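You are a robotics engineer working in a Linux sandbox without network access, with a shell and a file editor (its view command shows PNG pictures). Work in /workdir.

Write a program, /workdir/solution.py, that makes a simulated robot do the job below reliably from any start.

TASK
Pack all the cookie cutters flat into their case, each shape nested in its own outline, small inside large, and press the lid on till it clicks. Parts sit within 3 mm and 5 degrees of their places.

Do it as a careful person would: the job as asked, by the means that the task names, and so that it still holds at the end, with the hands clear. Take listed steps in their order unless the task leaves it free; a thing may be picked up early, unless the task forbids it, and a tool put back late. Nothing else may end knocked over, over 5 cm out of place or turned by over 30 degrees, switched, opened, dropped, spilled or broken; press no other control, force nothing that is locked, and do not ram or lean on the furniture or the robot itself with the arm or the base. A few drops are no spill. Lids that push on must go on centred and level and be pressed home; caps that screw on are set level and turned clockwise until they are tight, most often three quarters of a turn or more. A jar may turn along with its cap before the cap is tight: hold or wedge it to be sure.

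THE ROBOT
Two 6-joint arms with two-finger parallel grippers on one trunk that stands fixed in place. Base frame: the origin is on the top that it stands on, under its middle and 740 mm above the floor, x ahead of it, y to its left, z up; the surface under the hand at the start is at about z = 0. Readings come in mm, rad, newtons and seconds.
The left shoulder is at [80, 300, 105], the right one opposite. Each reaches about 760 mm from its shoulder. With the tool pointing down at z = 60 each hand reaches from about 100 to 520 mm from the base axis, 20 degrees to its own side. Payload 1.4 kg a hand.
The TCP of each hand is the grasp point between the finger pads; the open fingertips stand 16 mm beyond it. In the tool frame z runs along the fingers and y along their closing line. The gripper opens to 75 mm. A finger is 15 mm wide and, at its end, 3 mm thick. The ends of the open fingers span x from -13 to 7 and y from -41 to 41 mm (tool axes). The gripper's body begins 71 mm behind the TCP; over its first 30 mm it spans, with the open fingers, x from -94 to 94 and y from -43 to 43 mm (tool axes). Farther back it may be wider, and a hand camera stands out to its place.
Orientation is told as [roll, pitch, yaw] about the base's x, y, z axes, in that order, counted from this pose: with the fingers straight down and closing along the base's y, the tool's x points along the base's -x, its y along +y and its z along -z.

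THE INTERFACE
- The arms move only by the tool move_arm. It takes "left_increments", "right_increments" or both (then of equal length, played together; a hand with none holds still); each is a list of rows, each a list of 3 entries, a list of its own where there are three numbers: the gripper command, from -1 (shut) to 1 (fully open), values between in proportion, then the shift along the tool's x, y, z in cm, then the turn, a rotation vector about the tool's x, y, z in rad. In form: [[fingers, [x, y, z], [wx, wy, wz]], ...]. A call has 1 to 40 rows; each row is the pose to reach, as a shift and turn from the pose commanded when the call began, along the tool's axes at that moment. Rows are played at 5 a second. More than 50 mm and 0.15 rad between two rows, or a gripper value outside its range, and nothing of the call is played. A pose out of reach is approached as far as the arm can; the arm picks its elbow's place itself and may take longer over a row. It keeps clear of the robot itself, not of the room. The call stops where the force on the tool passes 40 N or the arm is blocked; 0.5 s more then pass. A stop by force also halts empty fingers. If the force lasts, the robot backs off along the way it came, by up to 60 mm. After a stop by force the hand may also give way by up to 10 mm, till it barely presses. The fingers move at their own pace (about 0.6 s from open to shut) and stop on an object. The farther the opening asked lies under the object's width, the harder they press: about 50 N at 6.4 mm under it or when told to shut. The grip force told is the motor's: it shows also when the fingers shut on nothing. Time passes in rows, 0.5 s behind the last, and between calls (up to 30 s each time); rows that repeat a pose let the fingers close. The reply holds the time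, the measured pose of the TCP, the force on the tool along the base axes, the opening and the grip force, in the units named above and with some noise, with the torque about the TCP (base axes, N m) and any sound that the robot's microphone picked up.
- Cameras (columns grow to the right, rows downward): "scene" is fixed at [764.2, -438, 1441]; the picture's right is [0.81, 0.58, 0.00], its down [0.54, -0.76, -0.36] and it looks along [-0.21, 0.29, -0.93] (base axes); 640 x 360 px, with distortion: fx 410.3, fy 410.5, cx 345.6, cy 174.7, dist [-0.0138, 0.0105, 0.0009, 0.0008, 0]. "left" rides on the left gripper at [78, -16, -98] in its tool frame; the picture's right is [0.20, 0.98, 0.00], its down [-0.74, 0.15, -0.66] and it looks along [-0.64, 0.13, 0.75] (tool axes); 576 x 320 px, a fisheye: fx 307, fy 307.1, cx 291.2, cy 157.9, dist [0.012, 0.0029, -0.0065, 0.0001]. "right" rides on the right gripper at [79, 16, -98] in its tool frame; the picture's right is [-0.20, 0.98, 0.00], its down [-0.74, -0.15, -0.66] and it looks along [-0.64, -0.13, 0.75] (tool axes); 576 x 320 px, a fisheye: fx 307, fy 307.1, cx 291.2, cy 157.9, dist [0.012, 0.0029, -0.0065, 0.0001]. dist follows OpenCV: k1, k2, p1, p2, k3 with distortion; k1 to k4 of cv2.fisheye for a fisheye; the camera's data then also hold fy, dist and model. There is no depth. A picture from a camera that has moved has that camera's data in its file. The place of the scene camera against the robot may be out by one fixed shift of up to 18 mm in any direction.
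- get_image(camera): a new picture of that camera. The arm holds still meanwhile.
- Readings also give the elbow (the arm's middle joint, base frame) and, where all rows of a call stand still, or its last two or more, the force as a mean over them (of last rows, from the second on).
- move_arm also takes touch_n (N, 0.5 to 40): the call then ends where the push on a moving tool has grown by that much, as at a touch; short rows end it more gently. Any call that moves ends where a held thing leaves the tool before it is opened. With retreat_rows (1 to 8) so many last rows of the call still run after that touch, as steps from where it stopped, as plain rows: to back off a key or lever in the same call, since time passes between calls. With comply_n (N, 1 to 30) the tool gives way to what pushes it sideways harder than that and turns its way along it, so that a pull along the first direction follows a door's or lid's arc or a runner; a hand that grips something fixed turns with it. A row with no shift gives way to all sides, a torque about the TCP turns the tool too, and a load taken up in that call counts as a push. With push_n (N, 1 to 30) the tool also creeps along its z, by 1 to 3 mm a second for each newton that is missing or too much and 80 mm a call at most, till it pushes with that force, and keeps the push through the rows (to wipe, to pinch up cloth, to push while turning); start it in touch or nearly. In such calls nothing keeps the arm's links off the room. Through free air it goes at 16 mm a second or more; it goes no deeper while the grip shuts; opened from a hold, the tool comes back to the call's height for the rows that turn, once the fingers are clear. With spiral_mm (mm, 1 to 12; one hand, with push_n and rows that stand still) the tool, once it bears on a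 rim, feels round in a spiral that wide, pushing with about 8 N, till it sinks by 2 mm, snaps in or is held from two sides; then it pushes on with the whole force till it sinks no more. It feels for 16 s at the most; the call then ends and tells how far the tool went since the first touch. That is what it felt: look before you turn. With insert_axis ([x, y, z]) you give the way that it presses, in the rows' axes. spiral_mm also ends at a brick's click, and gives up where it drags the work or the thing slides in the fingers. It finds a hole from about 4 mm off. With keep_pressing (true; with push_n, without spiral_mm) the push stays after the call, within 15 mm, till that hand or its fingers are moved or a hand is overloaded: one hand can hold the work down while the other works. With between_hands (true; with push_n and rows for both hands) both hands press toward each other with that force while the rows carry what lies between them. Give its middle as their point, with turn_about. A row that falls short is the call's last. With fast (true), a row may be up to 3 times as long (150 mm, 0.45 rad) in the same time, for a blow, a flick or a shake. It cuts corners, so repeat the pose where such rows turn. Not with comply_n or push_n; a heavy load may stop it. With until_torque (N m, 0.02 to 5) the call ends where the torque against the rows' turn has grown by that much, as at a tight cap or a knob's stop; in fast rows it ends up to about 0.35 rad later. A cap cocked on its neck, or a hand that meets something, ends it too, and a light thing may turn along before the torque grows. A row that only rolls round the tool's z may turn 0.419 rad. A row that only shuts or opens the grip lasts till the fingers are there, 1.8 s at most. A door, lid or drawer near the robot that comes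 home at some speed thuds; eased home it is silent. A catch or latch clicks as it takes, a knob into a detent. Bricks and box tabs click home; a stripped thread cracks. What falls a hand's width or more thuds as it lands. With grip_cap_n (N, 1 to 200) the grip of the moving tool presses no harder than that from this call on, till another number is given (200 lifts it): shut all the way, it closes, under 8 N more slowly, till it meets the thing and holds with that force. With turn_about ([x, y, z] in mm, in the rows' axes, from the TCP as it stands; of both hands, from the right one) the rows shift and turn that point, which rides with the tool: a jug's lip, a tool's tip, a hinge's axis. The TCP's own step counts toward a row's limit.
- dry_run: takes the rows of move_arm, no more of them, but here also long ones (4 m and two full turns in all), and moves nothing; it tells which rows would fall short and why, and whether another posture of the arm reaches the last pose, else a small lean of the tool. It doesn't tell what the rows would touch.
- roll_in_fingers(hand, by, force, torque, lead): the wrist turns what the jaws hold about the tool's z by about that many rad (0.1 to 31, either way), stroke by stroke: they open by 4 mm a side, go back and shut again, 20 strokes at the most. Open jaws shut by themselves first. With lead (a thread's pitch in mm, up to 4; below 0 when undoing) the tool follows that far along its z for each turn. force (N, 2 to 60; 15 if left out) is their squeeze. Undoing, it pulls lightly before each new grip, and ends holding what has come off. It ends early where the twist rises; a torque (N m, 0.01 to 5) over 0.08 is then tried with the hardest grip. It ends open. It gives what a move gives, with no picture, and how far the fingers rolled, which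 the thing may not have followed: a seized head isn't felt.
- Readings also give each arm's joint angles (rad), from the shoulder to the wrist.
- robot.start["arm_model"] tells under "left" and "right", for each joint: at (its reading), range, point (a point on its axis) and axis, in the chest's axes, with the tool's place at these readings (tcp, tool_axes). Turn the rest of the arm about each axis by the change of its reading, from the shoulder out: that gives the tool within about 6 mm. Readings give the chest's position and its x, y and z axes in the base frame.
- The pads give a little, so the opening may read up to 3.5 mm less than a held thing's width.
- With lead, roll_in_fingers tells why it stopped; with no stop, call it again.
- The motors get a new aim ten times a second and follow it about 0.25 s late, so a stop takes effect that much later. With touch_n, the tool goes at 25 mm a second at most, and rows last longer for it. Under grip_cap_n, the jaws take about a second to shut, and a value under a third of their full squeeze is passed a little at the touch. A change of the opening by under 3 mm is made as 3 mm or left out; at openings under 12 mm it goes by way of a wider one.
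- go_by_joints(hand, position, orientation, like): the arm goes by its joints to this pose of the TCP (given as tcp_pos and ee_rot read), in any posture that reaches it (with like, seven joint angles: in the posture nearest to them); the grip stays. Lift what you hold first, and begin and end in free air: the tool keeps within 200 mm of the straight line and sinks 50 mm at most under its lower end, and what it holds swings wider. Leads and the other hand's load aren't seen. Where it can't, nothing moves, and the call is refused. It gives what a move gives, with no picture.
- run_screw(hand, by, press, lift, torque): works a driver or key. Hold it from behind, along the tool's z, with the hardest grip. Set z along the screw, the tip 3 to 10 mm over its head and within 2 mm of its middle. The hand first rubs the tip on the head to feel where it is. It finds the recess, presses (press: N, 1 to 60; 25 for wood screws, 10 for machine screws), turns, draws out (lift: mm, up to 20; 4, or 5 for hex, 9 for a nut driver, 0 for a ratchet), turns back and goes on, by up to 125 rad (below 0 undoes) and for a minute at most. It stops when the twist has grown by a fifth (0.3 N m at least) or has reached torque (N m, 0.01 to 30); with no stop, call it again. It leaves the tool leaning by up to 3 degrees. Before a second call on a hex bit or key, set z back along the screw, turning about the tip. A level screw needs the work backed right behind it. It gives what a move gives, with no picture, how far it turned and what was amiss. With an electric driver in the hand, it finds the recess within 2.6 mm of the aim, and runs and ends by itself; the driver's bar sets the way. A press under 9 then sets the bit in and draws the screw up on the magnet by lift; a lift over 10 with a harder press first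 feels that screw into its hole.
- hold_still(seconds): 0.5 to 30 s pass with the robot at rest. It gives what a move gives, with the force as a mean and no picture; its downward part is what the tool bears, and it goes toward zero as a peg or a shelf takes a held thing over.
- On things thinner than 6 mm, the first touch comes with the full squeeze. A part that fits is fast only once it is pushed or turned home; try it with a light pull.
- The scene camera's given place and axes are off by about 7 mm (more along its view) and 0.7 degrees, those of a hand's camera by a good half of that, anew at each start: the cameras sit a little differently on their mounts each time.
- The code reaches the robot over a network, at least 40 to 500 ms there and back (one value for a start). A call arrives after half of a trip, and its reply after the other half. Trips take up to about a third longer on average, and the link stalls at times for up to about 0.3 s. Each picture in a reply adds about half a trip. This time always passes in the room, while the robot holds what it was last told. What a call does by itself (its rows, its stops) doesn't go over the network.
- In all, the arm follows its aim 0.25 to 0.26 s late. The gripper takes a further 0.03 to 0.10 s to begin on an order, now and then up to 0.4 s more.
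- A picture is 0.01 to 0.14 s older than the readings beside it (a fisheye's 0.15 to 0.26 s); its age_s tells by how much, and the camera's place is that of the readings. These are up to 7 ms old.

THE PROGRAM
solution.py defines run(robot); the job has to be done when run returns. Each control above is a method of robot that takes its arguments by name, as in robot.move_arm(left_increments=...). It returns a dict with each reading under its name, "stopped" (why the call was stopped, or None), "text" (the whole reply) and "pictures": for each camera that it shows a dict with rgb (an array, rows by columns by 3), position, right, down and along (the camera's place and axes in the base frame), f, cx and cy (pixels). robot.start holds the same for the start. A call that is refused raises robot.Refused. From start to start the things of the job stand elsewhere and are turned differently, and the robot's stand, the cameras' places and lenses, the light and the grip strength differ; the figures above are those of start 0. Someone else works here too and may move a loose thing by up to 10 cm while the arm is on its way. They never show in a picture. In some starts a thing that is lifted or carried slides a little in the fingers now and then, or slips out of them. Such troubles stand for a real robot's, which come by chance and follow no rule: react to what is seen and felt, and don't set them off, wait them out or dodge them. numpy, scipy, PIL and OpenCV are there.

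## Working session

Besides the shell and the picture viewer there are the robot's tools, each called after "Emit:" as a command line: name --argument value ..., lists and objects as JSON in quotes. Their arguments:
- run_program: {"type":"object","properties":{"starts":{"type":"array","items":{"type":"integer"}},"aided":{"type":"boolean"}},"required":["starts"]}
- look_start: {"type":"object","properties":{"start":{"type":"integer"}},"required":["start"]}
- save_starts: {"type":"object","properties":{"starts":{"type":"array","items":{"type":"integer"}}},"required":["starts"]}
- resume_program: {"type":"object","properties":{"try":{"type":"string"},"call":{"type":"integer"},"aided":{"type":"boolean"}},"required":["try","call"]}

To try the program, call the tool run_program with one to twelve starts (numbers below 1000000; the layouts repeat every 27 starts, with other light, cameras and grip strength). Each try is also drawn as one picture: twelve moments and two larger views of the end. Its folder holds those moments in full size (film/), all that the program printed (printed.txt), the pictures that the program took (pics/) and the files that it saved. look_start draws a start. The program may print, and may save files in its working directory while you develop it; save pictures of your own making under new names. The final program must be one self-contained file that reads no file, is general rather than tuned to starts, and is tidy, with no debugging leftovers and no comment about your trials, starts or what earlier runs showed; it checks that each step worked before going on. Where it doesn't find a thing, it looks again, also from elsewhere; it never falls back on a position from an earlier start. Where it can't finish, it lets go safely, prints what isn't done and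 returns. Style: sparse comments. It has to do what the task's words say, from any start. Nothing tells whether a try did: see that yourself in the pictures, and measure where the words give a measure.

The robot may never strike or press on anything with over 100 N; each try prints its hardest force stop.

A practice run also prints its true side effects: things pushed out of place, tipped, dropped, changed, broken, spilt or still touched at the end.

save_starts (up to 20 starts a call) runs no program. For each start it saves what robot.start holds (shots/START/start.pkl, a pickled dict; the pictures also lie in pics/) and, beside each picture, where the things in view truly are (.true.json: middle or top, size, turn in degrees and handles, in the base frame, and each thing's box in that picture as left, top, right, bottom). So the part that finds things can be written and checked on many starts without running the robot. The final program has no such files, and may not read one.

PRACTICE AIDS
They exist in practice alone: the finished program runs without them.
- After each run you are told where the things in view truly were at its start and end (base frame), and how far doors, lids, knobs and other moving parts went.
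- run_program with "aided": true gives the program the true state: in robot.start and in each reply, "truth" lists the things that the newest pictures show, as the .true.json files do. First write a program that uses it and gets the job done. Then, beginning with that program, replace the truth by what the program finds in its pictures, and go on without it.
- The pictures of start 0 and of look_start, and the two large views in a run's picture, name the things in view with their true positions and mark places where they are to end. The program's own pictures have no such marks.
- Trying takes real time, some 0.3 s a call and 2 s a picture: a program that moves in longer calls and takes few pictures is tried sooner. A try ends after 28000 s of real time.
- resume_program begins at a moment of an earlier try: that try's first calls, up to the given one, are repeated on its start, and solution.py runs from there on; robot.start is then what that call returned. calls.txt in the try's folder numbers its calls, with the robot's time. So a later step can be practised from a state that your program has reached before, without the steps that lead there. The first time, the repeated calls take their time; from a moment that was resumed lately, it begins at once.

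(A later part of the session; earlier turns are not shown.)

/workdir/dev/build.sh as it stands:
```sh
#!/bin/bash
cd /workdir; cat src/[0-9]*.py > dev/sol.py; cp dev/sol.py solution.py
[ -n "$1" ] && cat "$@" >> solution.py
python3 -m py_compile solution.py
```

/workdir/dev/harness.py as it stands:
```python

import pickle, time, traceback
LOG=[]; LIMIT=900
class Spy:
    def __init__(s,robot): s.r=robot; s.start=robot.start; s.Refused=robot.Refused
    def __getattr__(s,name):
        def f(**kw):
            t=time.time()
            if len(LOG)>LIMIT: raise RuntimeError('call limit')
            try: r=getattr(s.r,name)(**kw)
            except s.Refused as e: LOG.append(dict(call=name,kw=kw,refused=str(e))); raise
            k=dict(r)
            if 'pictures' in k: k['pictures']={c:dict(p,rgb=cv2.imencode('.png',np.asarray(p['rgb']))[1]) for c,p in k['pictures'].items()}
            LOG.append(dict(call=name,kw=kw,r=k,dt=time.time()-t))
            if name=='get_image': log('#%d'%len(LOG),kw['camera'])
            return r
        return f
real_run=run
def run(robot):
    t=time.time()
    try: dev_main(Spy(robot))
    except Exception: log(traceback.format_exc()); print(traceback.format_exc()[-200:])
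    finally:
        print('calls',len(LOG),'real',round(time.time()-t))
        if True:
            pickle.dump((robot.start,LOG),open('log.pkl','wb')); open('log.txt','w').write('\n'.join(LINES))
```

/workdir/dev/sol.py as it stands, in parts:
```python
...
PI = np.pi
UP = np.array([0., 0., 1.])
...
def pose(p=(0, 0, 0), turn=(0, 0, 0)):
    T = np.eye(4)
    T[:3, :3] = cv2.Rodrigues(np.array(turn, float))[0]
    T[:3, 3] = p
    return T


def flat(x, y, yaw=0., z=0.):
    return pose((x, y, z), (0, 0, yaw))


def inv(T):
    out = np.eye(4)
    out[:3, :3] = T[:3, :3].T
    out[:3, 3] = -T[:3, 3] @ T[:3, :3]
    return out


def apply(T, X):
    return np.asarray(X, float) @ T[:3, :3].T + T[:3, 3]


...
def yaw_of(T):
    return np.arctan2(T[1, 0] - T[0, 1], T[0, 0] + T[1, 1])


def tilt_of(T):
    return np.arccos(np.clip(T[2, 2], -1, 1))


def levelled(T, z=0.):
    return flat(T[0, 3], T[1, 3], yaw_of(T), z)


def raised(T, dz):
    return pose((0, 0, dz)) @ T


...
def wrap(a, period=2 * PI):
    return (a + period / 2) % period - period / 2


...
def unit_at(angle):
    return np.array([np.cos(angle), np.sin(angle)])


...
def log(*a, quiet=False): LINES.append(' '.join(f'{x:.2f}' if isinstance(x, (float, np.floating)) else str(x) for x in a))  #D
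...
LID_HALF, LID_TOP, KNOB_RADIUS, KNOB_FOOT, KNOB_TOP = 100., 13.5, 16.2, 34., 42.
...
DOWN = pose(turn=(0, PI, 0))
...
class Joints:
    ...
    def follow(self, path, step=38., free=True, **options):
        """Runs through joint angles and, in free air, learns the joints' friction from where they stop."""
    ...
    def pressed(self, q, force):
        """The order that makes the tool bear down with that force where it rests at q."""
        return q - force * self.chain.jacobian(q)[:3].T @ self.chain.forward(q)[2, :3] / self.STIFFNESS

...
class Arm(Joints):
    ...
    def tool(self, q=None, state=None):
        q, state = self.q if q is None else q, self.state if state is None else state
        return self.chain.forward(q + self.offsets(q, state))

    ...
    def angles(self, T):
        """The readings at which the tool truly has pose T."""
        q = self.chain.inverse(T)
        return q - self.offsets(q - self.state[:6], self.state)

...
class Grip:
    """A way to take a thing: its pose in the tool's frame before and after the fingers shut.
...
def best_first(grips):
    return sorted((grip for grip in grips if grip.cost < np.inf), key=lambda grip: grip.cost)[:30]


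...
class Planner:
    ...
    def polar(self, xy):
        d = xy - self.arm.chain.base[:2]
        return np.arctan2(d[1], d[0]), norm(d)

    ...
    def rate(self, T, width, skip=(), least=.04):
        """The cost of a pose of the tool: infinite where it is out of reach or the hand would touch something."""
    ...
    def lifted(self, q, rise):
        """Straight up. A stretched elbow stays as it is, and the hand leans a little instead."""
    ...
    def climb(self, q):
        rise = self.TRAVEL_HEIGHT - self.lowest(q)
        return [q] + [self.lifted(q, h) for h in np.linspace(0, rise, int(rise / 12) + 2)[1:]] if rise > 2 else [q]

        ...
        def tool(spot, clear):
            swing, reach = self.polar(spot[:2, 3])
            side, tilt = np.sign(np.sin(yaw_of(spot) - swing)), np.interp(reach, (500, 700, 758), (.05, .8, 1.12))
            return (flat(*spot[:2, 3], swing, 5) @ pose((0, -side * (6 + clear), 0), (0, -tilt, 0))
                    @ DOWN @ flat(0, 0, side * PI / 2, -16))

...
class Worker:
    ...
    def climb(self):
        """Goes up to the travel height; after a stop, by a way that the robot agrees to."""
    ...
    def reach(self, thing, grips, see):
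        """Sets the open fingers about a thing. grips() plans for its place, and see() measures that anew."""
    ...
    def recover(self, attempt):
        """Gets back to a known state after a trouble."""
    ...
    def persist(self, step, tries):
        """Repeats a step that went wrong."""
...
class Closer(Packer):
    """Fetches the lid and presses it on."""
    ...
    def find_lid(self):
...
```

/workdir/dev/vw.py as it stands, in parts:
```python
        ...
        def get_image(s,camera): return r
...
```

Emit:
run_program --starts '[54,33,221,289]' --aided true

```text
start 54: the program ran to its end; ended at 520 s after 283 calls; force stops 0; side effects: none; picture: runs/065_start54/film.png
truly, at the start (base frame, mm): large star cutter middle [208.0, 167.0, 11.0], turned 174.0 degrees; medium star cutter middle [325.0, -356.0, 11.0], turned -27.0 degrees; small star cutter middle [585.0, -144.0, 11.0], turned -52.0 degrees; large heart cutter middle [501.0, -429.0, 11.0], turned -73.0 degrees; medium heart cutter middle [331.0, -25.0, 11.0], turned 37.0 degrees; small heart cutter middle [649.0, -197.0, 11.0], turned -175.0 degrees; large round cutter middle [610.0, -498.0, 11.0], turned -43.0 degrees; medium round cutter middle [231.0, -176.0, 11.0], turned -63.0 degrees; small round cutter middle [622.0, -373.0, 11.0], turned -83.0 degrees; tiny round cutter middle [184.0, -65.0, 11.0], turned -57.0 degrees; large square cutter middle [708.0, -286.0, 11.0], turned -104.0 degrees; medium square cutter middle [106.0, -161.0, 11.0], turned -46.0 degrees; small square cutter middle [299.0, -119.0, 11.0], turned 46.0 degrees; cutter case lid middle [805.0, -118.0, 21.0], turned 120.0 degrees; cookie cutter case middle [438.0, -198.0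, 18.0], turned -45.0 degrees
truly, at the end (base frame, mm): large star cutter middle [208.0, 167.0, 11.0], turned 174.0 degrees; medium star cutter middle [325.0, -356.0, 11.0], turned -27.0 degrees; small star cutter middle [585.0, -144.0, 11.0], turned -52.0 degrees; large heart cutter middle [501.0, -429.0, 11.0], turned -73.0 degrees; medium heart cutter middle [331.0, -25.0, 11.0], turned 37.0 degrees; small heart cutter middle [618.0, -162.0, 11.0], turned -156.0 degrees; large round cutter middle [610.0, -498.0, 11.0], turned -43.0 degrees; medium round cutter middle [231.0, -176.0, 11.0], turned -63.0 degrees; small round cutter middle [622.0, -373.0, 11.0], turned -83.0 degrees; tiny round cutter middle [184.0, -65.0, 11.0], turned -57.0 degrees; large square cutter middle [632.0, -209.0, 11.0], turned -65.0 degrees; medium square cutter middle [106.0, -161.0, 11.0], turned -46.0 degrees; small square cutter middle [299.0, -119.0, 11.0], turned 46.0 degrees; cutter case lid middle [794.0, -120.0, 21.0], turned 118.0 degrees; cookie cutter case middle [438.0, -198.0, 18.0], turned -45.0 degrees
786 784 777 775 777 774 770 770 772
calls 283 real 573

start 33: the program ran to its end; ended at 270 s after 191 calls; force stops 0; side effects: none; picture: runs/065_start33/film.png
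truly, at the start (base frame, mm): large star cutter middle [73.0, -132.0, 11.0], turned 39.0 degrees; medium star cutter middle [333.0, -105.0, 11.0], turned -92.0 degrees; small star cutter middle [485.0, 115.0, 11.0], turned -56.0 degrees; large heart cutter middle [614.0, -233.0, 11.0], turned -57.0 degrees; medium heart cutter middle [257.0, 14.0, 11.0], turned 72.0 degrees; small heart cutter middle [517.0, -244.0, 11.0], turned 140.0 degrees; large round cutter middle [803.0, -160.0, 11.0], turned 114.0 degrees; medium round cutter middle [422.0, -275.0, 11.0], turned 130.0 degrees; small round cutter middle [741.0, -325.0, 11.0], turned 137.0 degrees; tiny round cutter middle [257.0, -59.0, 11.0], turned -163.0 degrees; large square cutter middle [489.0, 215.0, 11.0], turned 108.0 degrees; medium square cutter middle [334.0, -383.0, 11.0], turned -94.0 degrees; small square cutter middle [255.0, 188.0, 11.0], turned 112.0 degrees; cutter case lid middle [793.0, 60.0, 21.0], turned 30.0 degrees; cookie cutter case middle [500.0, -80.0, 18.0], turned 0.0 degrees
truly, at the end (base frame, mm): large star cutter middle [73.0, -132.0, 11.0], turned 39.0 degrees; medium star cutter middle [333.0, -105.0, 11.0], turned -92.0 degrees; small star cutter middle [485.0, 115.0, 11.0], turned -56.0 degrees; large heart cutter middle [614.0, -233.0, 11.0], turned -57.0 degrees; medium heart cutter middle [257.0, 14.0, 11.0], turned 72.0 degrees; large round cutter middle [803.0, -160.0, 11.0], turned 114.0 degrees; small round cutter middle [741.0, -325.0, 11.0], turned 137.0 degrees; tiny round cutter middle [257.0, -59.0, 11.0], turned -163.0 degrees; large square cutter middle [489.0, 215.0, 11.0], turned 108.0 degrees; medium square cutter middle [334.0, -383.0, 11.0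], turned -94.0 degrees; small square cutter middle [255.0, 188.0, 11.0], turned 112.0 degrees; cutter case lid middle [780.0, 101.0, 21.0], turned 15.0 degrees; cookie cutter case middle [500.0, -80.0, 18.0], turned 0.0 degrees
817 821 821 821 821 821 822 822 822
calls 191 real 254

start 221: the program ran to its end; ended at 355 s after 245 calls; force stops 0; side effects: none; picture: runs/065_start221/film.png
truly, at the start (base frame, mm): large star cutter middle [104.0, 96.0, 11.0], turned -38.0 degrees; medium star cutter middle [197.0, 108.0, 11.0], turned -48.0 degrees; small star cutter middle [428.0, 202.0, 11.0], turned -29.0 degrees; large heart cutter middle [293.0, -328.0, 11.0], turned 124.0 degrees; medium heart cutter middle [220.0, 12.0, 11.0], turned 4.0 degrees; small heart cutter middle [535.0, -23.0, 11.0], turned -62.0 degrees; large round cutter middle [380.0, -513.0, 11.0], turned 33.0 degrees; medium round cutter middle [214.0, -285.0, 11.0], turned -39.0 degrees; small round cutter middle [544.0, -289.0, 11.0], turned -28.0 degrees; tiny round cutter middle [146.0, -239.0, 11.0], turned -107.0 degrees; large square cutter middle [598.0, -428.0, 11.0], turned -106.0 degrees; medium square cutter middle [60.0, -142.0, 11.0], turned 44.0 degrees; small square cutter middle [457.0, 77.0, 11.0], turned 118.0 degrees; cutter case lid middle [721.0, -90.0, 21.0], turned 75.0 degrees; cookie cutter case middle [368.0, -127.0, 18.0], turned -45.0 degrees
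truly, at the end (base frame, mm): large star cutter middle [104.0, 96.0, 11.0], turned -38.0 degrees; medium star cutter middle [197.0, 108.0, 11.0], turned -48.0 degrees; small star cutter middle [428.0, 202.0, 11.0], turned -29.0 degrees; large heart cutter middle [293.0, -328.0, 11.0], turned 124.0 degrees; medium heart cutter middle [220.0, 12.0, 11.0], turned 4.0 degrees; small heart cutter middle [514.0, -45.0, 11.0], turned -73.0 degrees; large round cutter middle [380.0, -513.0, 11.0], turned 33.0 degrees; medium round cutter middle [214.0, -285.0, 11.0], turned -39.0 degrees; tiny round cutter middle [146.0, -239.0, 11.0], turned -107.0 degrees; large square cutter middle [598.0, -428.0, 11.0], turned -106.0 degrees; medium square cutter middle [60.0, -142.0, 11.0], turned 44.0 degrees; small square cutter middle [457.0, 77.0, 11.0], turned 118.0 degrees; cutter case lid middle [593.0, -189.0, 21.0], turned 82.0 degrees; cookie cutter case middle [366.0, -124.0, 18.0], turned -43.0 degrees
701 667 633 596 603 571 561 547 nopush
calls 245 real 412

start 289: the program ran to its end; ended at 381 s after 275 calls; force stops 0; side effects: none; picture: runs/065_start289/film.png
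truly, at the start (base frame, mm): large star cutter middle [340.0, 56.0, 11.0], turned 60.0 degrees; medium star cutter middle [474.0, 26.0, 11.0], turned -96.0 degrees; small star cutter middle [210.0, -12.0, 11.0], turned 170.0 degrees; large heart cutter middle [277.0, -318.0, 11.0], turned -135.0 degrees; medium heart cutter middle [194.0, 195.0, 11.0], turned -22.0 degrees; small heart cutter middle [377.0, -399.0, 11.0], turned -112.0 degrees; large round cutter middle [527.0, -457.0, 11.0], turned -2.0 degrees; medium round cutter middle [70.0, -103.0, 11.0], turned 85.0 degrees; small round cutter middle [441.0, -291.0, 11.0], turned 57.0 degrees; tiny round cutter middle [89.0, 97.0, 11.0], turned 27.0 degrees; large square cutter middle [512.0, -340.0, 11.0], turned 36.0 degrees; medium square cutter middle [135.0, -161.0, 11.0], turned 70.0 degrees; small square cutter middle [552.0, -23.0, 11.0], turned -9.0 degrees; cutter case lid middle [706.0, -102.0, 21.0], turned -140.0 degrees; cookie cutter case middle [368.0, -127.0, 18.0], turned -45.0 degrees
truly, at the end (base frame, mm): large star cutter middle [340.0, 56.0, 11.0], turned 60.0 degrees; medium star cutter middle [439.0, 27.0, 11.0], turned -99.0 degrees; small star cutter middle [210.0, -12.0, 11.0], turned 170.0 degrees; large heart cutter middle [277.0, -318.0, 11.0], turned -135.0 degrees; medium heart cutter middle [194.0, 195.0, 11.0], turned -22.0 degrees; small heart cutter middle [377.0, -399.0, 11.0], turned -112.0 degrees; large round cutter middle [527.0, -457.0, 11.0], turned -2.0 degrees; medium round cutter middle [70.0, -103.0, 11.0], turned 85.0 degrees; small round cutter middle [441.0, -291.0, 11.0], turned 57.0 degrees; tiny round cutter middle [89.0, 97.0, 11.0], turned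 27.0 degrees; large square cutter middle [512.0, -340.0, 11.0], turned 36.0 degrees; medium square cutter middle [135.0, -161.0, 11.0], turned 70.0 degrees; small square cutter middle [523.0, 85.0, 11.0], turned 9.0 degrees; cutter case lid middle [586.0, -24.0, 21.0], turned -171.0 degrees; cookie cutter case middle [366.0, -128.0, 18.0], turned -45.0 degrees
671 643 626 592 592 570 578 577 573
calls 275 real 437
```

```bash
cd /workdir; grep -E "^(PUSH|HOOK| P| H|TROUBLE)" runs/065_start54/log.txt | cut -c1-140 | head -52; for s in 221 289; do echo == $s; grep -E "^(HOOK| H|TROUBLE)" runs/065_start$s/log.txt | cut -c1-140; done
```

```text
PUSH R 786.08 theta 0.27 lever 80 off 0 side 1.00 tilt 1.05 pred 772.02 5
 P 0 miss [ -4.4   5.5 -11.6] tip [-116.9   83.5   15.6] lid [0. 0.] -0.00 R 786.08
 P 1 miss [ -4.4   1.4 -14.8] tip [-107.9   79.    18.8] lid [0. 0.] -0.00 R 786.08
 P 2 miss [-4.2 -1.9 -9.5] tip [-90.2  93.5  13.5] lid [ 0.9 -0.5] -0.00 R 786.32
 P 3 miss [-2.2 -1.7 -7.4] tip [-74.5 107.8  11.4] lid [1.4 0.4] -1.00 R 785.36
PUSH R 784.07 theta 0.26 lever 80 off 0 side 1.00 tilt 1.03 pred 770.28 5
 P 0 miss [-2.5  2.7 -8.3] tip [-113.6   83.6   12.3] lid [0. 0.] -0.00 R 784.07
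 P 1 miss [-3.3  2.9 -9. ] tip [-108.7   80.5   13. ] lid [0. 0.] -0.00 R 784.07
 P 2 miss [-4.6  3.6 -7.4] tip [-107.7   88.8   11.4] lid [8.6 0.9] -3.00 R 780.96
 P 3 miss [-4.1 -0.  -6.6] tip [-106.2   95.    10.6] lid [20.2  1.3] -7.00 R 777.78
PUSH R 777.15 theta 0.10 lever 50 off 0 side 1.00 tilt 1.05 pred 763.98 9
 P 0 miss [-5.4  3.  -9.1] tip [-115.5   48.7   13.1] lid [0. 0.] -0.00 R 777.15
 P 1 miss [ -2.9   2.  -10.4] tip [-107.8   49.2   14.4] lid [0. 0.] -0.00 R 777.15
 P 2 miss [-5.   4.9 -8.1] tip [-108.    54.6   12.1] lid [6.1 1.9] -3.00 R 774.67
 P 3 miss [-1.3  1.  -5.3] tip [-108.7   63.     9.3] lid [20.   1.8] -7.00 R 773.57
 P 4 miss [-1.6 -3.7 -3.4] tip [-107.2   70.8    7.4] lid [32.3  0.2] -10.00 R 774.32
 P 5 miss [-0.5 -1.9 -2.6] tip [-107.4   81.4    6.6] lid [40.5 -0.8] -13.00 R 774.93
 P 6 miss [-1.  -0.5 -2.7] tip [-107.1   89.9    6.7] lid [48.7 -1.9] -16.00 R 775.63
 P 7 miss [-0.1  1.  -0.3] tip [-107.3  100.7    4.3] lid [57.4 -4.2] -19.00 R 777.69
PUSH R 775.02 theta 0.31 lever 80 off 0 side -1.00 tilt 1.01 pred 760.08 5
 P 0 miss [ 0.8 -9.3 -4.6] tip [-119.2   85.4    8.6] lid [ 0. -0.] 0.00 R 775.02
 P 1 miss [ 1.7 -5.5 -4.3] tip [-114.1   86.6    8.3] lid [ 4.1 -2.8] 0.00 R 776.49
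 P 2 miss [-3.4 -0.5 -3.7] tip [-108.6   95.3    7.7] lid [14.3 -6.4] -3.00 R 777.00
 P 3 miss [-2.7  0.8 -3.2] tip [-98.8 108.9   7.2] lid [18.3 -7.3] -5.00 R 776.67
PUSH R 776.86 theta 0.19 lever 60 off 0 side -1.00 tilt 1.05 pred 759.07 9
 P 0 miss [ 1.4 -9.2 -3.3] tip [-119.7   63.8    7.3] lid [ 0. -0.] -0.00 R 776.86
 P 1 miss [-0.3 -4.9 -5.6] tip [-114.    64.1    9.6] lid [ 4.5 -3.4] -0.00 R 779.39
 P 2 miss [-3.  -1.1 -5.7] tip [-108.    68.6    9.7] lid [12.3 -1.3] -3.00 R 775.97
 P 3 miss [-2.3  0.3 -3.6] tip [-107.2   75.2    7.6] lid [21.2 -0.1] -7.00 R 773.29
 P 4 miss [-1.6 -0.8 -2.6] tip [-105.5   84.5    6.6] lid [28.3 -0.1] -10.00 R 772.23
 P 5 miss [-2.  -3.7 -2. ] tip [-103.7   92.3    6. ] lid [34.4 -0.3] -13.00 R 771.50
 P 6 miss [-0.7 -4.4 -1.7] tip [-102.5  103.4    5.7] lid [42.7 -2.2] -16.00 R 772.22
 P 7 miss [-2.  -4.5 -1.3] tip [-85.9 118.    5.3] lid [43.8 -3.1] -16.00 R 772.91
PUSH R 773.82 theta 0.16 lever 50 off 0 side 1.00 tilt 1.06 pred 757.45 10
 P 0 miss [ -8.3   6.2 -18.7] tip [-119.6   48.2   22.7] lid [0. 0.] -0.00 R 773.82
 P 1 miss [ -4.6   1.7 -20.1] tip [-108.2   48.    24.1] lid [0. 0.] -0.00 R 773.82
 P 2 miss [ -2.4  -1.6 -13.2] tip [-91.9  62.4  17.2] lid [0. 0.] -0.00 R 773.82
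 P 3 miss [ -2.4  -0.6 -11.4] tip [-80.8  74.9  15.4] lid [1.7 1.4] -0.00 R 772.16
 P 4 miss [ -1.8  -2.5 -11.1] tip [-64.3  86.7  15.1] lid [2.2 2.3] -0.00 R 771.20
 P 5 miss [ -0.2  -3.  -10.8] tip [-49.   98.5  14.8] lid [2.6 3.2] -1.00 R 770.23
 P 6 miss [2.2 2.7 0.1] tip [-35.6 114.8   3.9] lid [2.6 3.2] -1.00 R 770.23
 P 7 miss [ 0.9  1.  -0.3] tip [-15.5 123.7   4.3] lid [2.6 3.2] -1.00 R 770.23
 P 8 miss [ 1.  -2.  -1.2] tip [  8.  132.1   5.2] lid [2.6 3.2] -1.00 R 770.23
PUSH R 770.38 theta 0.14 lever 50 off 0 side 1.00 tilt 1.03 pred 755.39 10
 P 0 miss [-1.   5.1 -1.8] tip [-115.2   55.1    5.8] lid [-0.4 -0.9] -0.00 R 771.34
 P 1 miss [-2.7  4.  -2.6] tip [-114.6   53.8    6.6] lid [ 5.1 -3.3] -0.00 R 772.95
 P 2 miss [-1.6 -1.1 -1.9] tip [-111.4   58.8    5.9] lid [15.  -3.2] -4.00 R 771.60
 P 3 miss [-1.7 -0.  -1.2] tip [-108.8   68.9    5.2] lid [21.7 -2.8] -6.00 R 770.45
 P 4 miss [-0.7  0.4 -0.8] tip [-106.3   78.     4.8] lid [28.4 -2.4] -9.00 R 769.36
 P 5 miss [-0.7  0.5 -0.7] tip [-105.2   86.4    4.7] lid [36.9 -2.8] -12.00 R 768.94
 P 6 miss [-2.2  0.8 -0.6] tip [-106.7   92.5    4.6] lid [45.9 -4.6] -16.00 R 769.89
 P 7 miss [-0.2 -0.5 -0.5] tip [-107.   101.7    4.5] lid [55.9 -6.7] -20.00 R 771.28
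== 221
HOOK 1.20 700.72 miss [ 1.4  2.1 -0.6] tip [23.9  1.4 44.3]
 H 0 lid R 701.68 tip [26.1  1.7 42.9] [-0.9, 0.3, 3.6]
 H 10 lid R 697.56 tip [23.4  1.3 45.5] [7.0, 2.6, -1.5]
 H 20 lid R 690.28 tip [20.2  2.  45.5] [7.3, 2.3, -0.7]
 H 30 lid R 683.96 tip [17.   2.3 45.9] [7.4, 3.1, -0.6]
 H 40 lid R 677.64 tip [13.6  1.9 46.1] [8.5, 2.3, -1.7]
 H 50 lid R 669.40 tip [10.9  2.  46.1] [7.8, 1.7, -0.3]
HOOK 1.05 633.40 miss [1.5 1.6 0.1] tip [24.1  1.6 42.4]
 H 0 lid R 633.40 tip [27.8  1.3 40.4] [0.1, -0.4, 3.9]
 H 10 lid R 630.27 tip [25.4  1.5 42.6] [8.0, 1.3, -1.3]
 H 20 lid R 621.05 tip [22.7  2.  42.9] [6.5, 2.0, -1.0]
 H 30 lid R 612.81 tip [21.3  2.2 43. ] [5.4, 1.7, -0.6]
 H 40 lid R 605.75 tip [18.6  1.7 43.7] [5.6, 1.7, 0.9]
 H 50 lid R 600.65 tip [14.   2.1 44.8] [6.0, 1.3, -0.1]
HOOK 0.90 602.72 miss [1.2 0.9 0. ] tip [23.1  1.2 40.8]
 H 0 lid R 602.72 tip [27.7  0.8 37.6] [0.2, 0.4, 3.7]
 H 10 lid R 597.73 tip [26.7  0.8 39.9] [7.9, 1.3, -1.7]
 H 20 lid R 589.68 tip [23.5  1.5 40.9] [7.6, 0.4, -0.1]
 H 30 lid R 584.70 tip [19.7  1.3 42.2] [6.5, 1.2, 1.1]
 H 40 lid R 577.64 tip [16.8  1.7 43.1] [6.0, 0.6, -0.1]
 H 50 lid R 573.57 tip [12.1  1.9 45. ] [6.9, 0.2, 1.1]
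HOOK 1.20 560.54 miss [1.  1.8 0.5] tip [24.8  1.  43.7]
 H 0 lid R 561.52 tip [27.4  1.4 42.8] [0.0, 1.3, 3.6]
 H 10 lid R 556.42 tip [24.3  1.3 43.8] [4.7, 2.6, -1.3]
 H 20 lid R 549.36 tip [21.4  1.2 43.9] [5.0, 0.8, -1.4]
 H 30 lid R 547.02 tip [14.2  2.  44.9] [5.2, 1.5, -0.4]
 H 40 lid R 546.83 tip [ 4.   2.8 45. ] [5.1, 1.1, -0.2]
 H 50 lid R 545.85 tip [-5.   2.5 45.1] [4.5, 1.0, -1.3]
== 289
HOOK 1.20 671.29 miss [ 3.   1.2 -0.2] tip [23.9  3.1 43.3]
 H 0 lid R 671.60 tip [27.   2.  41.4] [-1.5, 1.1, 3.6]
 H 10 lid R 668.43 tip [23.8  2.  44.6] [8.0, 2.8, -2.3]
 H 20 lid R 662.11 tip [19.4  3.  44.6] [8.3, 2.5, -1.4]
 H 30 lid R 654.83 tip [16.9  2.3 45. ] [5.8, 2.1, -1.2]
 H 40 lid R 647.56 tip [14.6  2.6 45.3] [8.1, 2.9, -1.7]
 H 50 lid R 641.23 tip [10.6  2.4 45.7] [6.9, 2.6, -1.0]
HOOK 1.05 625.62 miss [3.5 1.4 0.3] tip [24.1  3.5 42.1]
 H 0 lid R 625.62 tip [27.9  2.3 38.8] [0.7, 0.8, 3.1]
 H 10 lid R 621.57 tip [25.   2.2 42.6] [6.8, 3.3, -0.6]
 H 20 lid R 614.86 tip [20.1  2.9 43.1] [6.1, 3.6, -0.6]
 H 30 lid R 608.57 tip [17.8  2.3 44.1] [5.7, 2.8, -1.4]
 H 40 lid R 601.87 tip [14.8  2.6 44.5] [6.5, 3.4, 0.0]
 H 50 lid R 595.17 tip [12.8  2.6 45.6] [6.3, 3.1, -1.6]
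HOOK 0.90 591.55 miss [ 2.7 -0.5  0.8] tip [22.8  2.7 39.1]
 H 0 lid R 591.55 tip [25.6  2.4 36.4] [-0.8, 1.0, 3.2]
 H 10 lid R 587.46 tip [24.7  2.  39. ] [6.9, 1.7, -0.5]
 H 20 lid R 581.15 tip [20.7  2.5 40. ] [6.1, 3.1, 0.0]
 H 30 lid R 573.53 tip [19.4  2.8 41. ] [6.2, 2.8, -0.6]
 H 40 lid R 570.38 tip [14.3  2.8 43.2] [6.2, 2.1, 0.4]
 H 50 lid R 570.38 tip [ 4.1  2.3 45.4] [5.7, 1.2, 0.6]
HOOK 1.20 577.90 miss [2.7 0.9 0.5] tip [24.5  2.7 42.8]
 H 0 lid R 578.80 tip [27.1  2.8 41.3] [-0.2, 1.1, 2.9]
 H 10 lid R 577.90 tip [21.   2.3 44.4] [6.1, 2.9, -1.7]
 H 20 lid R 577.46 tip [11.1  3.7 45. ] [6.1, 4.0, -1.5]
 H 30 lid R 577.46 tip [ 1.2  3.1 45.6] [4.1, 1.3, 0.0]
 H 40 lid R 577.46 tip [-8.5  3.  45.4] [3.1, 2.2, -0.7]
 H 50 lid R 577.46 tip [-17.    3.3  47. ] [5.6, 2.3, -0.2]
```

```bash
cd /workdir; cat > dev/m13.py <<'EOF'
LIMIT=330
def lid_truth(job):
    r=job.robot.get_image(camera='scene')
    return next((flat(*t['centre'][:2],np.radians(t['yaw'])) for t in r['truth'] if 'lid' in t['name']),None)
def dev_main(robot):
    global print
    import builtins; say=builtins.print; print=lambda *a:None
    job=Closer(robot); job.persist(job.prepare,3); table=job.table; res=[]
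    table.loose=[]; table.list_cutters=lambda spots:None
    arm,plan=job.arm,job.plan
    try:
      for kind,force in [('edge',8),('side',8),('knob',8),('edge',4),('side',14),('knob',14),('edge',14),('knob',4)]:
        try:
            lid=job.find_lid()
            def grips():
                place=levelled(lid.place); swing,R=plan.polar(place[:2,3]); found=[]
                if kind=='knob':
                    for side,tilt in itertools.product((-1,1),(1.2,1.28)):
                        T=flat(0,0,swing-yaw_of(place))@pose((-8,0,KNOB_TOP+1),(0,-tilt,0))@pose((9,0,0))@pose((-18,0,0))@DOWN@flat(0,0,side*PI/2,-16)
                        found.append(Grip(plan.rate(place@raised(T,3),18,['lid'],.025)+tilt,inv(T),0,18,back=pose(-26*UP)))
                else:
                    for face,lever,tilt,side in itertools.product(np.arange(4)*PI/2,(-80,-40,0,40,80),(.5,.6,.7,.8,.9,1.),(-1,1)):
                        spot=flat(0,0,face)@flat(-LID_HALF,lever); sw=plan.polar((place@spot)[:2,3])[0]; rel=wrap(sw-yaw_of(place@spot))
                        if kind=='edge':
                            if abs(rel)>.8: continue
                            R_=flat(0,0,rel*.6)@pose(turn=(0,-tilt,0))@DOWN@flat(0,0,side*PI/2)
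                        else:
                            if not .7<abs(rel)<1.9 or side<0: continue
                            R_=flat(0,0,rel)@pose(turn=(0,-tilt,0))@DOWN@flat(0,0,-np.sign(rel)*.35)
                        y=R_[:3,1]*np.sign(R_[0,1])
                        if y[2]<.05: 
                            R_=R_@flat(0,0,np.sign(rel)*.7); y=R_[:3,1]*np.sign(R_[0,1])
                        g=min(9/y[2],44)
                        T=spot@pose((0,0,LID_TOP+1-g/2*y[2]+(kind=='side')*4))@R_@pose((0,0,-16))
                        found.append(Grip(plan.rate(place@raised(T,8),g,['lid'],.1)+3*tilt+abs(lever)/100,inv(T),0,g))
                return best_first(found)
            grip=job.reach(lid,grips,job.see_lid)
            if grip is None: res.append(kind+':none'); continue
            place=levelled(lid.place); swing,R=plan.polar(place[:2,3]); t0=lid_truth(job); way=np.r_[unit_at(swing),0]
            def tips(S): return apply(inv(S)@arm.tool(),[(0,s*arm.width/2,16) for s in (-1,1)]).round(1).tolist()
            log('TRIAL',kind,force,'R',R,'tilt',tilt_of(arm.tool()@DOWN),'gap',arm.width,'tips',tips(place))
            q=arm.q; arm.follow([arm.pressed(q,force)],step=10,free=False); T0=arm.tool(); t1=lid_truth(job)
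            log('  pressed',tips(place),(t1-t0)[:2,3],arm.reply[arm.side+'_force'])
            for a,b in ((0,12),(12,26)):
                arm.follow([arm.pressed(arm.angles(pose(-way*s)@T0),force) for s in np.linspace(a,b,3)[1:]],step=6,free=False); t=lid_truth(job)
                log('  pull',b,'tool',(arm.tool()-T0)[:3,3]@way,'lid',(t-t1)[:3,3]@way,tips(flat(*(t-t0)[:2,3])@place),arm.reply[arm.side+'_force'])
            res.append(f'{kind}/{force}:{(t-t1)[:3,3]@way:.0f}')
            table.lid=flat(*(t-t0)[:2,3])@place
            arm.follow([plan.lifted(arm.q,2)],step=14,free=False)
            if kind=='knob': arm.follow([arm.angles(arm.tool()@pose(-26*UP))],step=6,free=False)
            job.climb()
        except Trouble as e:
            log('TROUBLE',e); res.append('T'); job.recover(1)
    finally:
      print=say; print(' '.join(res))
EOF
dev/build.sh dev/harness.py dev/m13.py; python3 -c "import solution"; ls shots/4 shots/4/* | head
```

```text
shots/4/start.pkl

shots/4:
pics
start.pkl

shots/4/pics:
000_left.json
000_left.png
000_left.true.json
```

Emit:
run_program --starts '[54,221,0,26]' --aided true

```text
start 54: the program ran to its end; ended at 256 s after 146 calls; force stops 0; side effects: none; picture: runs/066_start54/film.png
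truly, at the start (base frame, mm): large star cutter middle [208.0, 167.0, 11.0], turned 174.0 degrees; medium star cutter middle [325.0, -356.0, 11.0], turned -27.0 degrees; small star cutter middle [585.0, -144.0, 11.0], turned -52.0 degrees; large heart cutter middle [501.0, -429.0, 11.0], turned -73.0 degrees; medium heart cutter middle [331.0, -25.0, 11.0], turned 37.0 degrees; small heart cutter middle [649.0, -197.0, 11.0], turned -175.0 degrees; large round cutter middle [610.0, -498.0, 11.0], turned -43.0 degrees; medium round cutter middle [231.0, -176.0, 11.0], turned -63.0 degrees; small round cutter middle [622.0, -373.0, 11.0], turned -83.0 degrees; tiny round cutter middle [184.0, -65.0, 11.0], turned -57.0 degrees; large square cutter middle [708.0, -286.0, 11.0], turned -104.0 degrees; medium square cutter middle [106.0, -161.0, 11.0], turned -46.0 degrees; small square cutter middle [299.0, -119.0, 11.0], turned 46.0 degrees; cutter case lid middle [805.0, -118.0, 21.0], turned 120.0 degrees; cookie cutter case middle [438.0, -198.0, 18.0], turned -45.0 degrees
truly, at the end (base frame, mm): large star cutter middle [208.0, 167.0, 11.0], turned 174.0 degrees; medium star cutter middle [325.0, -356.0, 11.0], turned -27.0 degrees; small star cutter middle [610.0, -168.0, 11.0], turned -34.0 degrees; large heart cutter middle [501.0, -429.0, 11.0], turned -73.0 degrees; medium heart cutter middle [331.0, -25.0, 11.0], turned 37.0 degrees; small heart cutter middle [647.0, -198.0, 11.0], turned -175.0 degrees; large round cutter middle [610.0, -498.0, 11.0], turned -43.0 degrees; medium round cutter middle [231.0, -176.0, 11.0], turned -63.0 degrees; small round cutter middle [622.0, -373.0, 11.0], turned -83.0 degrees; tiny round cutter middle [184.0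, -65.0, 11.0], turned -57.0 degrees; large square cutter middle [708.0, -286.0, 11.0], turned -104.0 degrees; medium square cutter middle [106.0, -161.0, 11.0], turned -46.0 degrees; small square cutter middle [299.0, -119.0, 11.0], turned 46.0 degrees; cutter case lid middle [809.0, -118.0, 21.0], turned 121.0 degrees; cookie cutter case middle [438.0, -198.0, 18.0], turned -45.0 degrees
edge/8:0 T knob:none edge/4:0 side/14:0 knob:none edge/14:0 knob:none
calls 146 real 275

start 221: the program ran to its end; ended at 402 s after 228 calls; force stops 1, the hardest at 40 N; side effects: none; picture: runs/066_start221/film.png
truly, at the start (base frame, mm): large star cutter middle [104.0, 96.0, 11.0], turned -38.0 degrees; medium star cutter middle [197.0, 108.0, 11.0], turned -48.0 degrees; small star cutter middle [428.0, 202.0, 11.0], turned -29.0 degrees; large heart cutter middle [293.0, -328.0, 11.0], turned 124.0 degrees; medium heart cutter middle [220.0, 12.0, 11.0], turned 4.0 degrees; small heart cutter middle [535.0, -23.0, 11.0], turned -62.0 degrees; large round cutter middle [380.0, -513.0, 11.0], turned 33.0 degrees; medium round cutter middle [214.0, -285.0, 11.0], turned -39.0 degrees; small round cutter middle [544.0, -289.0, 11.0], turned -28.0 degrees; tiny round cutter middle [146.0, -239.0, 11.0], turned -107.0 degrees; large square cutter middle [598.0, -428.0, 11.0], turned -106.0 degrees; medium square cutter middle [60.0, -142.0, 11.0], turned 44.0 degrees; small square cutter middle [457.0, 77.0, 11.0], turned 118.0 degrees; cutter case lid middle [721.0, -90.0, 21.0], turned 75.0 degrees; cookie cutter case middle [368.0, -127.0, 18.0], turned -45.0 degrees
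truly, at the end (base frame, mm): large star cutter middle [104.0, 96.0, 11.0], turned -38.0 degrees; medium star cutter middle [197.0, 108.0, 11.0], turned -48.0 degrees; small star cutter middle [428.0, 202.0, 11.0], turned -29.0 degrees; large heart cutter middle [293.0, -328.0, 11.0], turned 124.0 degrees; medium heart cutter middle [220.0, 12.0, 11.0], turned 4.0 degrees; small heart cutter middle [535.0, -23.0, 11.0], turned -62.0 degrees; large round cutter middle [380.0, -513.0, 11.0], turned 33.0 degrees; medium round cutter middle [214.0, -285.0, 11.0], turned -39.0 degrees; small round cutter middle [544.0, -289.0, 11.0], turned -28.0 degrees; tiny round cutter middle [146.0, -239.0, 11.0], turned -107.0 degrees; large square cutter middle [598.0, -428.0, 11.0], turned -106.0 degrees; medium square cutter middle [60.0, -142.0, 11.0], turned 44.0 degrees; small square cutter middle [457.0, 77.0, 11.0], turned 118.0 degrees; cutter case lid middle [724.0, -89.0, 21.0], turned 75.0 degrees; cookie cutter case middle [368.0, -127.0, 18.0], turned -45.0 degrees
edge/8:0 side/8:0 knob/8:0 edge/4:-2 side/14:0 knob/14:0 edge/14:0 knob/4:-1
calls 228 real 427

start 0: the program ran to its end; ended at 241 s after 156 calls; force stops 0; side effects: none; picture: runs/066_start0/film.png
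truly, at the start (base frame, mm): large star cutter middle [208.0, 167.0, 11.0], turned 174.0 degrees; medium star cutter middle [325.0, -356.0, 11.0], turned -27.0 degrees; small star cutter middle [585.0, -144.0, 11.0], turned -52.0 degrees; large heart cutter middle [501.0, -429.0, 11.0], turned -73.0 degrees; medium heart cutter middle [331.0, -25.0, 11.0], turned 37.0 degrees; small heart cutter middle [649.0, -197.0, 11.0], turned -175.0 degrees; large round cutter middle [610.0, -498.0, 11.0], turned -43.0 degrees; medium round cutter middle [231.0, -176.0, 11.0], turned -63.0 degrees; small round cutter middle [622.0, -373.0, 11.0], turned -83.0 degrees; tiny round cutter middle [184.0, -65.0, 11.0], turned -57.0 degrees; large square cutter middle [708.0, -286.0, 11.0], turned -104.0 degrees; medium square cutter middle [106.0, -161.0, 11.0], turned -46.0 degrees; small square cutter middle [299.0, -119.0, 11.0], turned 46.0 degrees; cutter case lid middle [805.0, -118.0, 21.0], turned 120.0 degrees; cookie cutter case middle [438.0, -198.0, 18.0], turned -45.0 degrees
truly, at the end (base frame, mm): large star cutter middle [208.0, 167.0, 11.0], turned 174.0 degrees; medium star cutter middle [325.0, -356.0, 11.0], turned -27.0 degrees; small star cutter middle [605.0, -160.0, 11.0], turned -43.0 degrees; large heart cutter middle [501.0, -429.0, 11.0], turned -73.0 degrees; medium heart cutter middle [331.0, -25.0, 11.0], turned 37.0 degrees; small heart cutter middle [635.0, -202.0, 11.0], turned -176.0 degrees; large round cutter middle [610.0, -498.0, 11.0], turned -43.0 degrees; small round cutter middle [622.0, -373.0, 11.0], turned -83.0 degrees; tiny round cutter middle [184.0, -65.0, 11.0], turned -57.0 degrees; large square cutter middle [708.0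, -286.0, 11.0], turned -104.0 degrees; medium square cutter middle [106.0, -161.0, 11.0], turned -46.0 degrees; small square cutter middle [299.0, -119.0, 11.0], turned 46.0 degrees; cutter case lid middle [809.0, -117.0, 21.0], turned 120.0 degrees; cookie cutter case middle [438.0, -198.0, 18.0], turned -45.0 degrees
T side/8:0 knob:none edge/4:0 side/14:0 knob:none edge/14:0 knob:none
calls 156 real 271

start 26: the program ran to its end; ended at 414 s after 225 calls; force stops 0; side effects: none; picture: runs/066_start26/film.png
truly, at the start (base frame, mm): large star cutter middle [348.0, 142.0, 11.0], turned 92.0 degrees; medium star cutter middle [158.0, 75.0, 11.0], turned 21.0 degrees; small star cutter middle [270.0, 58.0, 11.0], turned -72.0 degrees; large heart cutter middle [250.0, -274.0, 11.0], turned -102.0 degrees; medium heart cutter middle [426.0, 33.0, 11.0], turned -79.0 degrees; small heart cutter middle [444.0, -326.0, 11.0], turned -53.0 degrees; large round cutter middle [556.0, -519.0, 11.0], turned 99.0 degrees; medium round cutter middle [192.0, -182.0, 11.0], turned 169.0 degrees; small round cutter middle [546.0, -220.0, 11.0], turned -104.0 degrees; tiny round cutter middle [304.0, 250.0, 11.0], turned -39.0 degrees; large square cutter middle [472.0, -454.0, 11.0], turned -85.0 degrees; medium square cutter middle [181.0, -72.0, 11.0], turned -140.0 degrees; small square cutter middle [143.0, 189.0, 11.0], turned 92.0 degrees; cutter case lid middle [809.0, -181.0, 21.0], turned 135.0 degrees; cookie cutter case middle [368.0, -127.0, 18.0], turned -45.0 degrees
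truly, at the end (base frame, mm): large star cutter middle [348.0, 142.0, 11.0], turned 92.0 degrees; medium star cutter middle [158.0, 75.0, 11.0], turned 21.0 degrees; small star cutter middle [270.0, 58.0, 11.0], turned -72.0 degrees; medium heart cutter middle [426.0, 33.0, 11.0], turned -79.0 degrees; small heart cutter middle [444.0, -326.0, 11.0], turned -53.0 degrees; large round cutter middle [556.0, -519.0, 11.0], turned 99.0 degrees; medium round cutter middle [192.0, -182.0, 11.0], turned 169.0 degrees; small round cutter middle [532.0, -225.0, 11.0], turned -104.0 degrees; tiny round cutter middle [304.0, 250.0, 11.0], turned -39.0 degrees; large square cutter middle [472.0, -454.0, 11.0], turned -85.0 degrees; medium square cutter middle [181.0, -72.0, 11.0], turned -140.0 degrees; small square cutter middle [143.0, 189.0, 11.0], turned 92.0 degrees; cutter case lid middle [816.0, -178.0, 21.0], turned 135.0 degrees; cookie cutter case middle [368.0, -127.0, 18.0], turned -45.0 degrees
edge/8:-1 side/8:0 knob/8:-1 edge/4:0 side/14:0 knob/14:0 T knob/4:-8
calls 225 real 449
```

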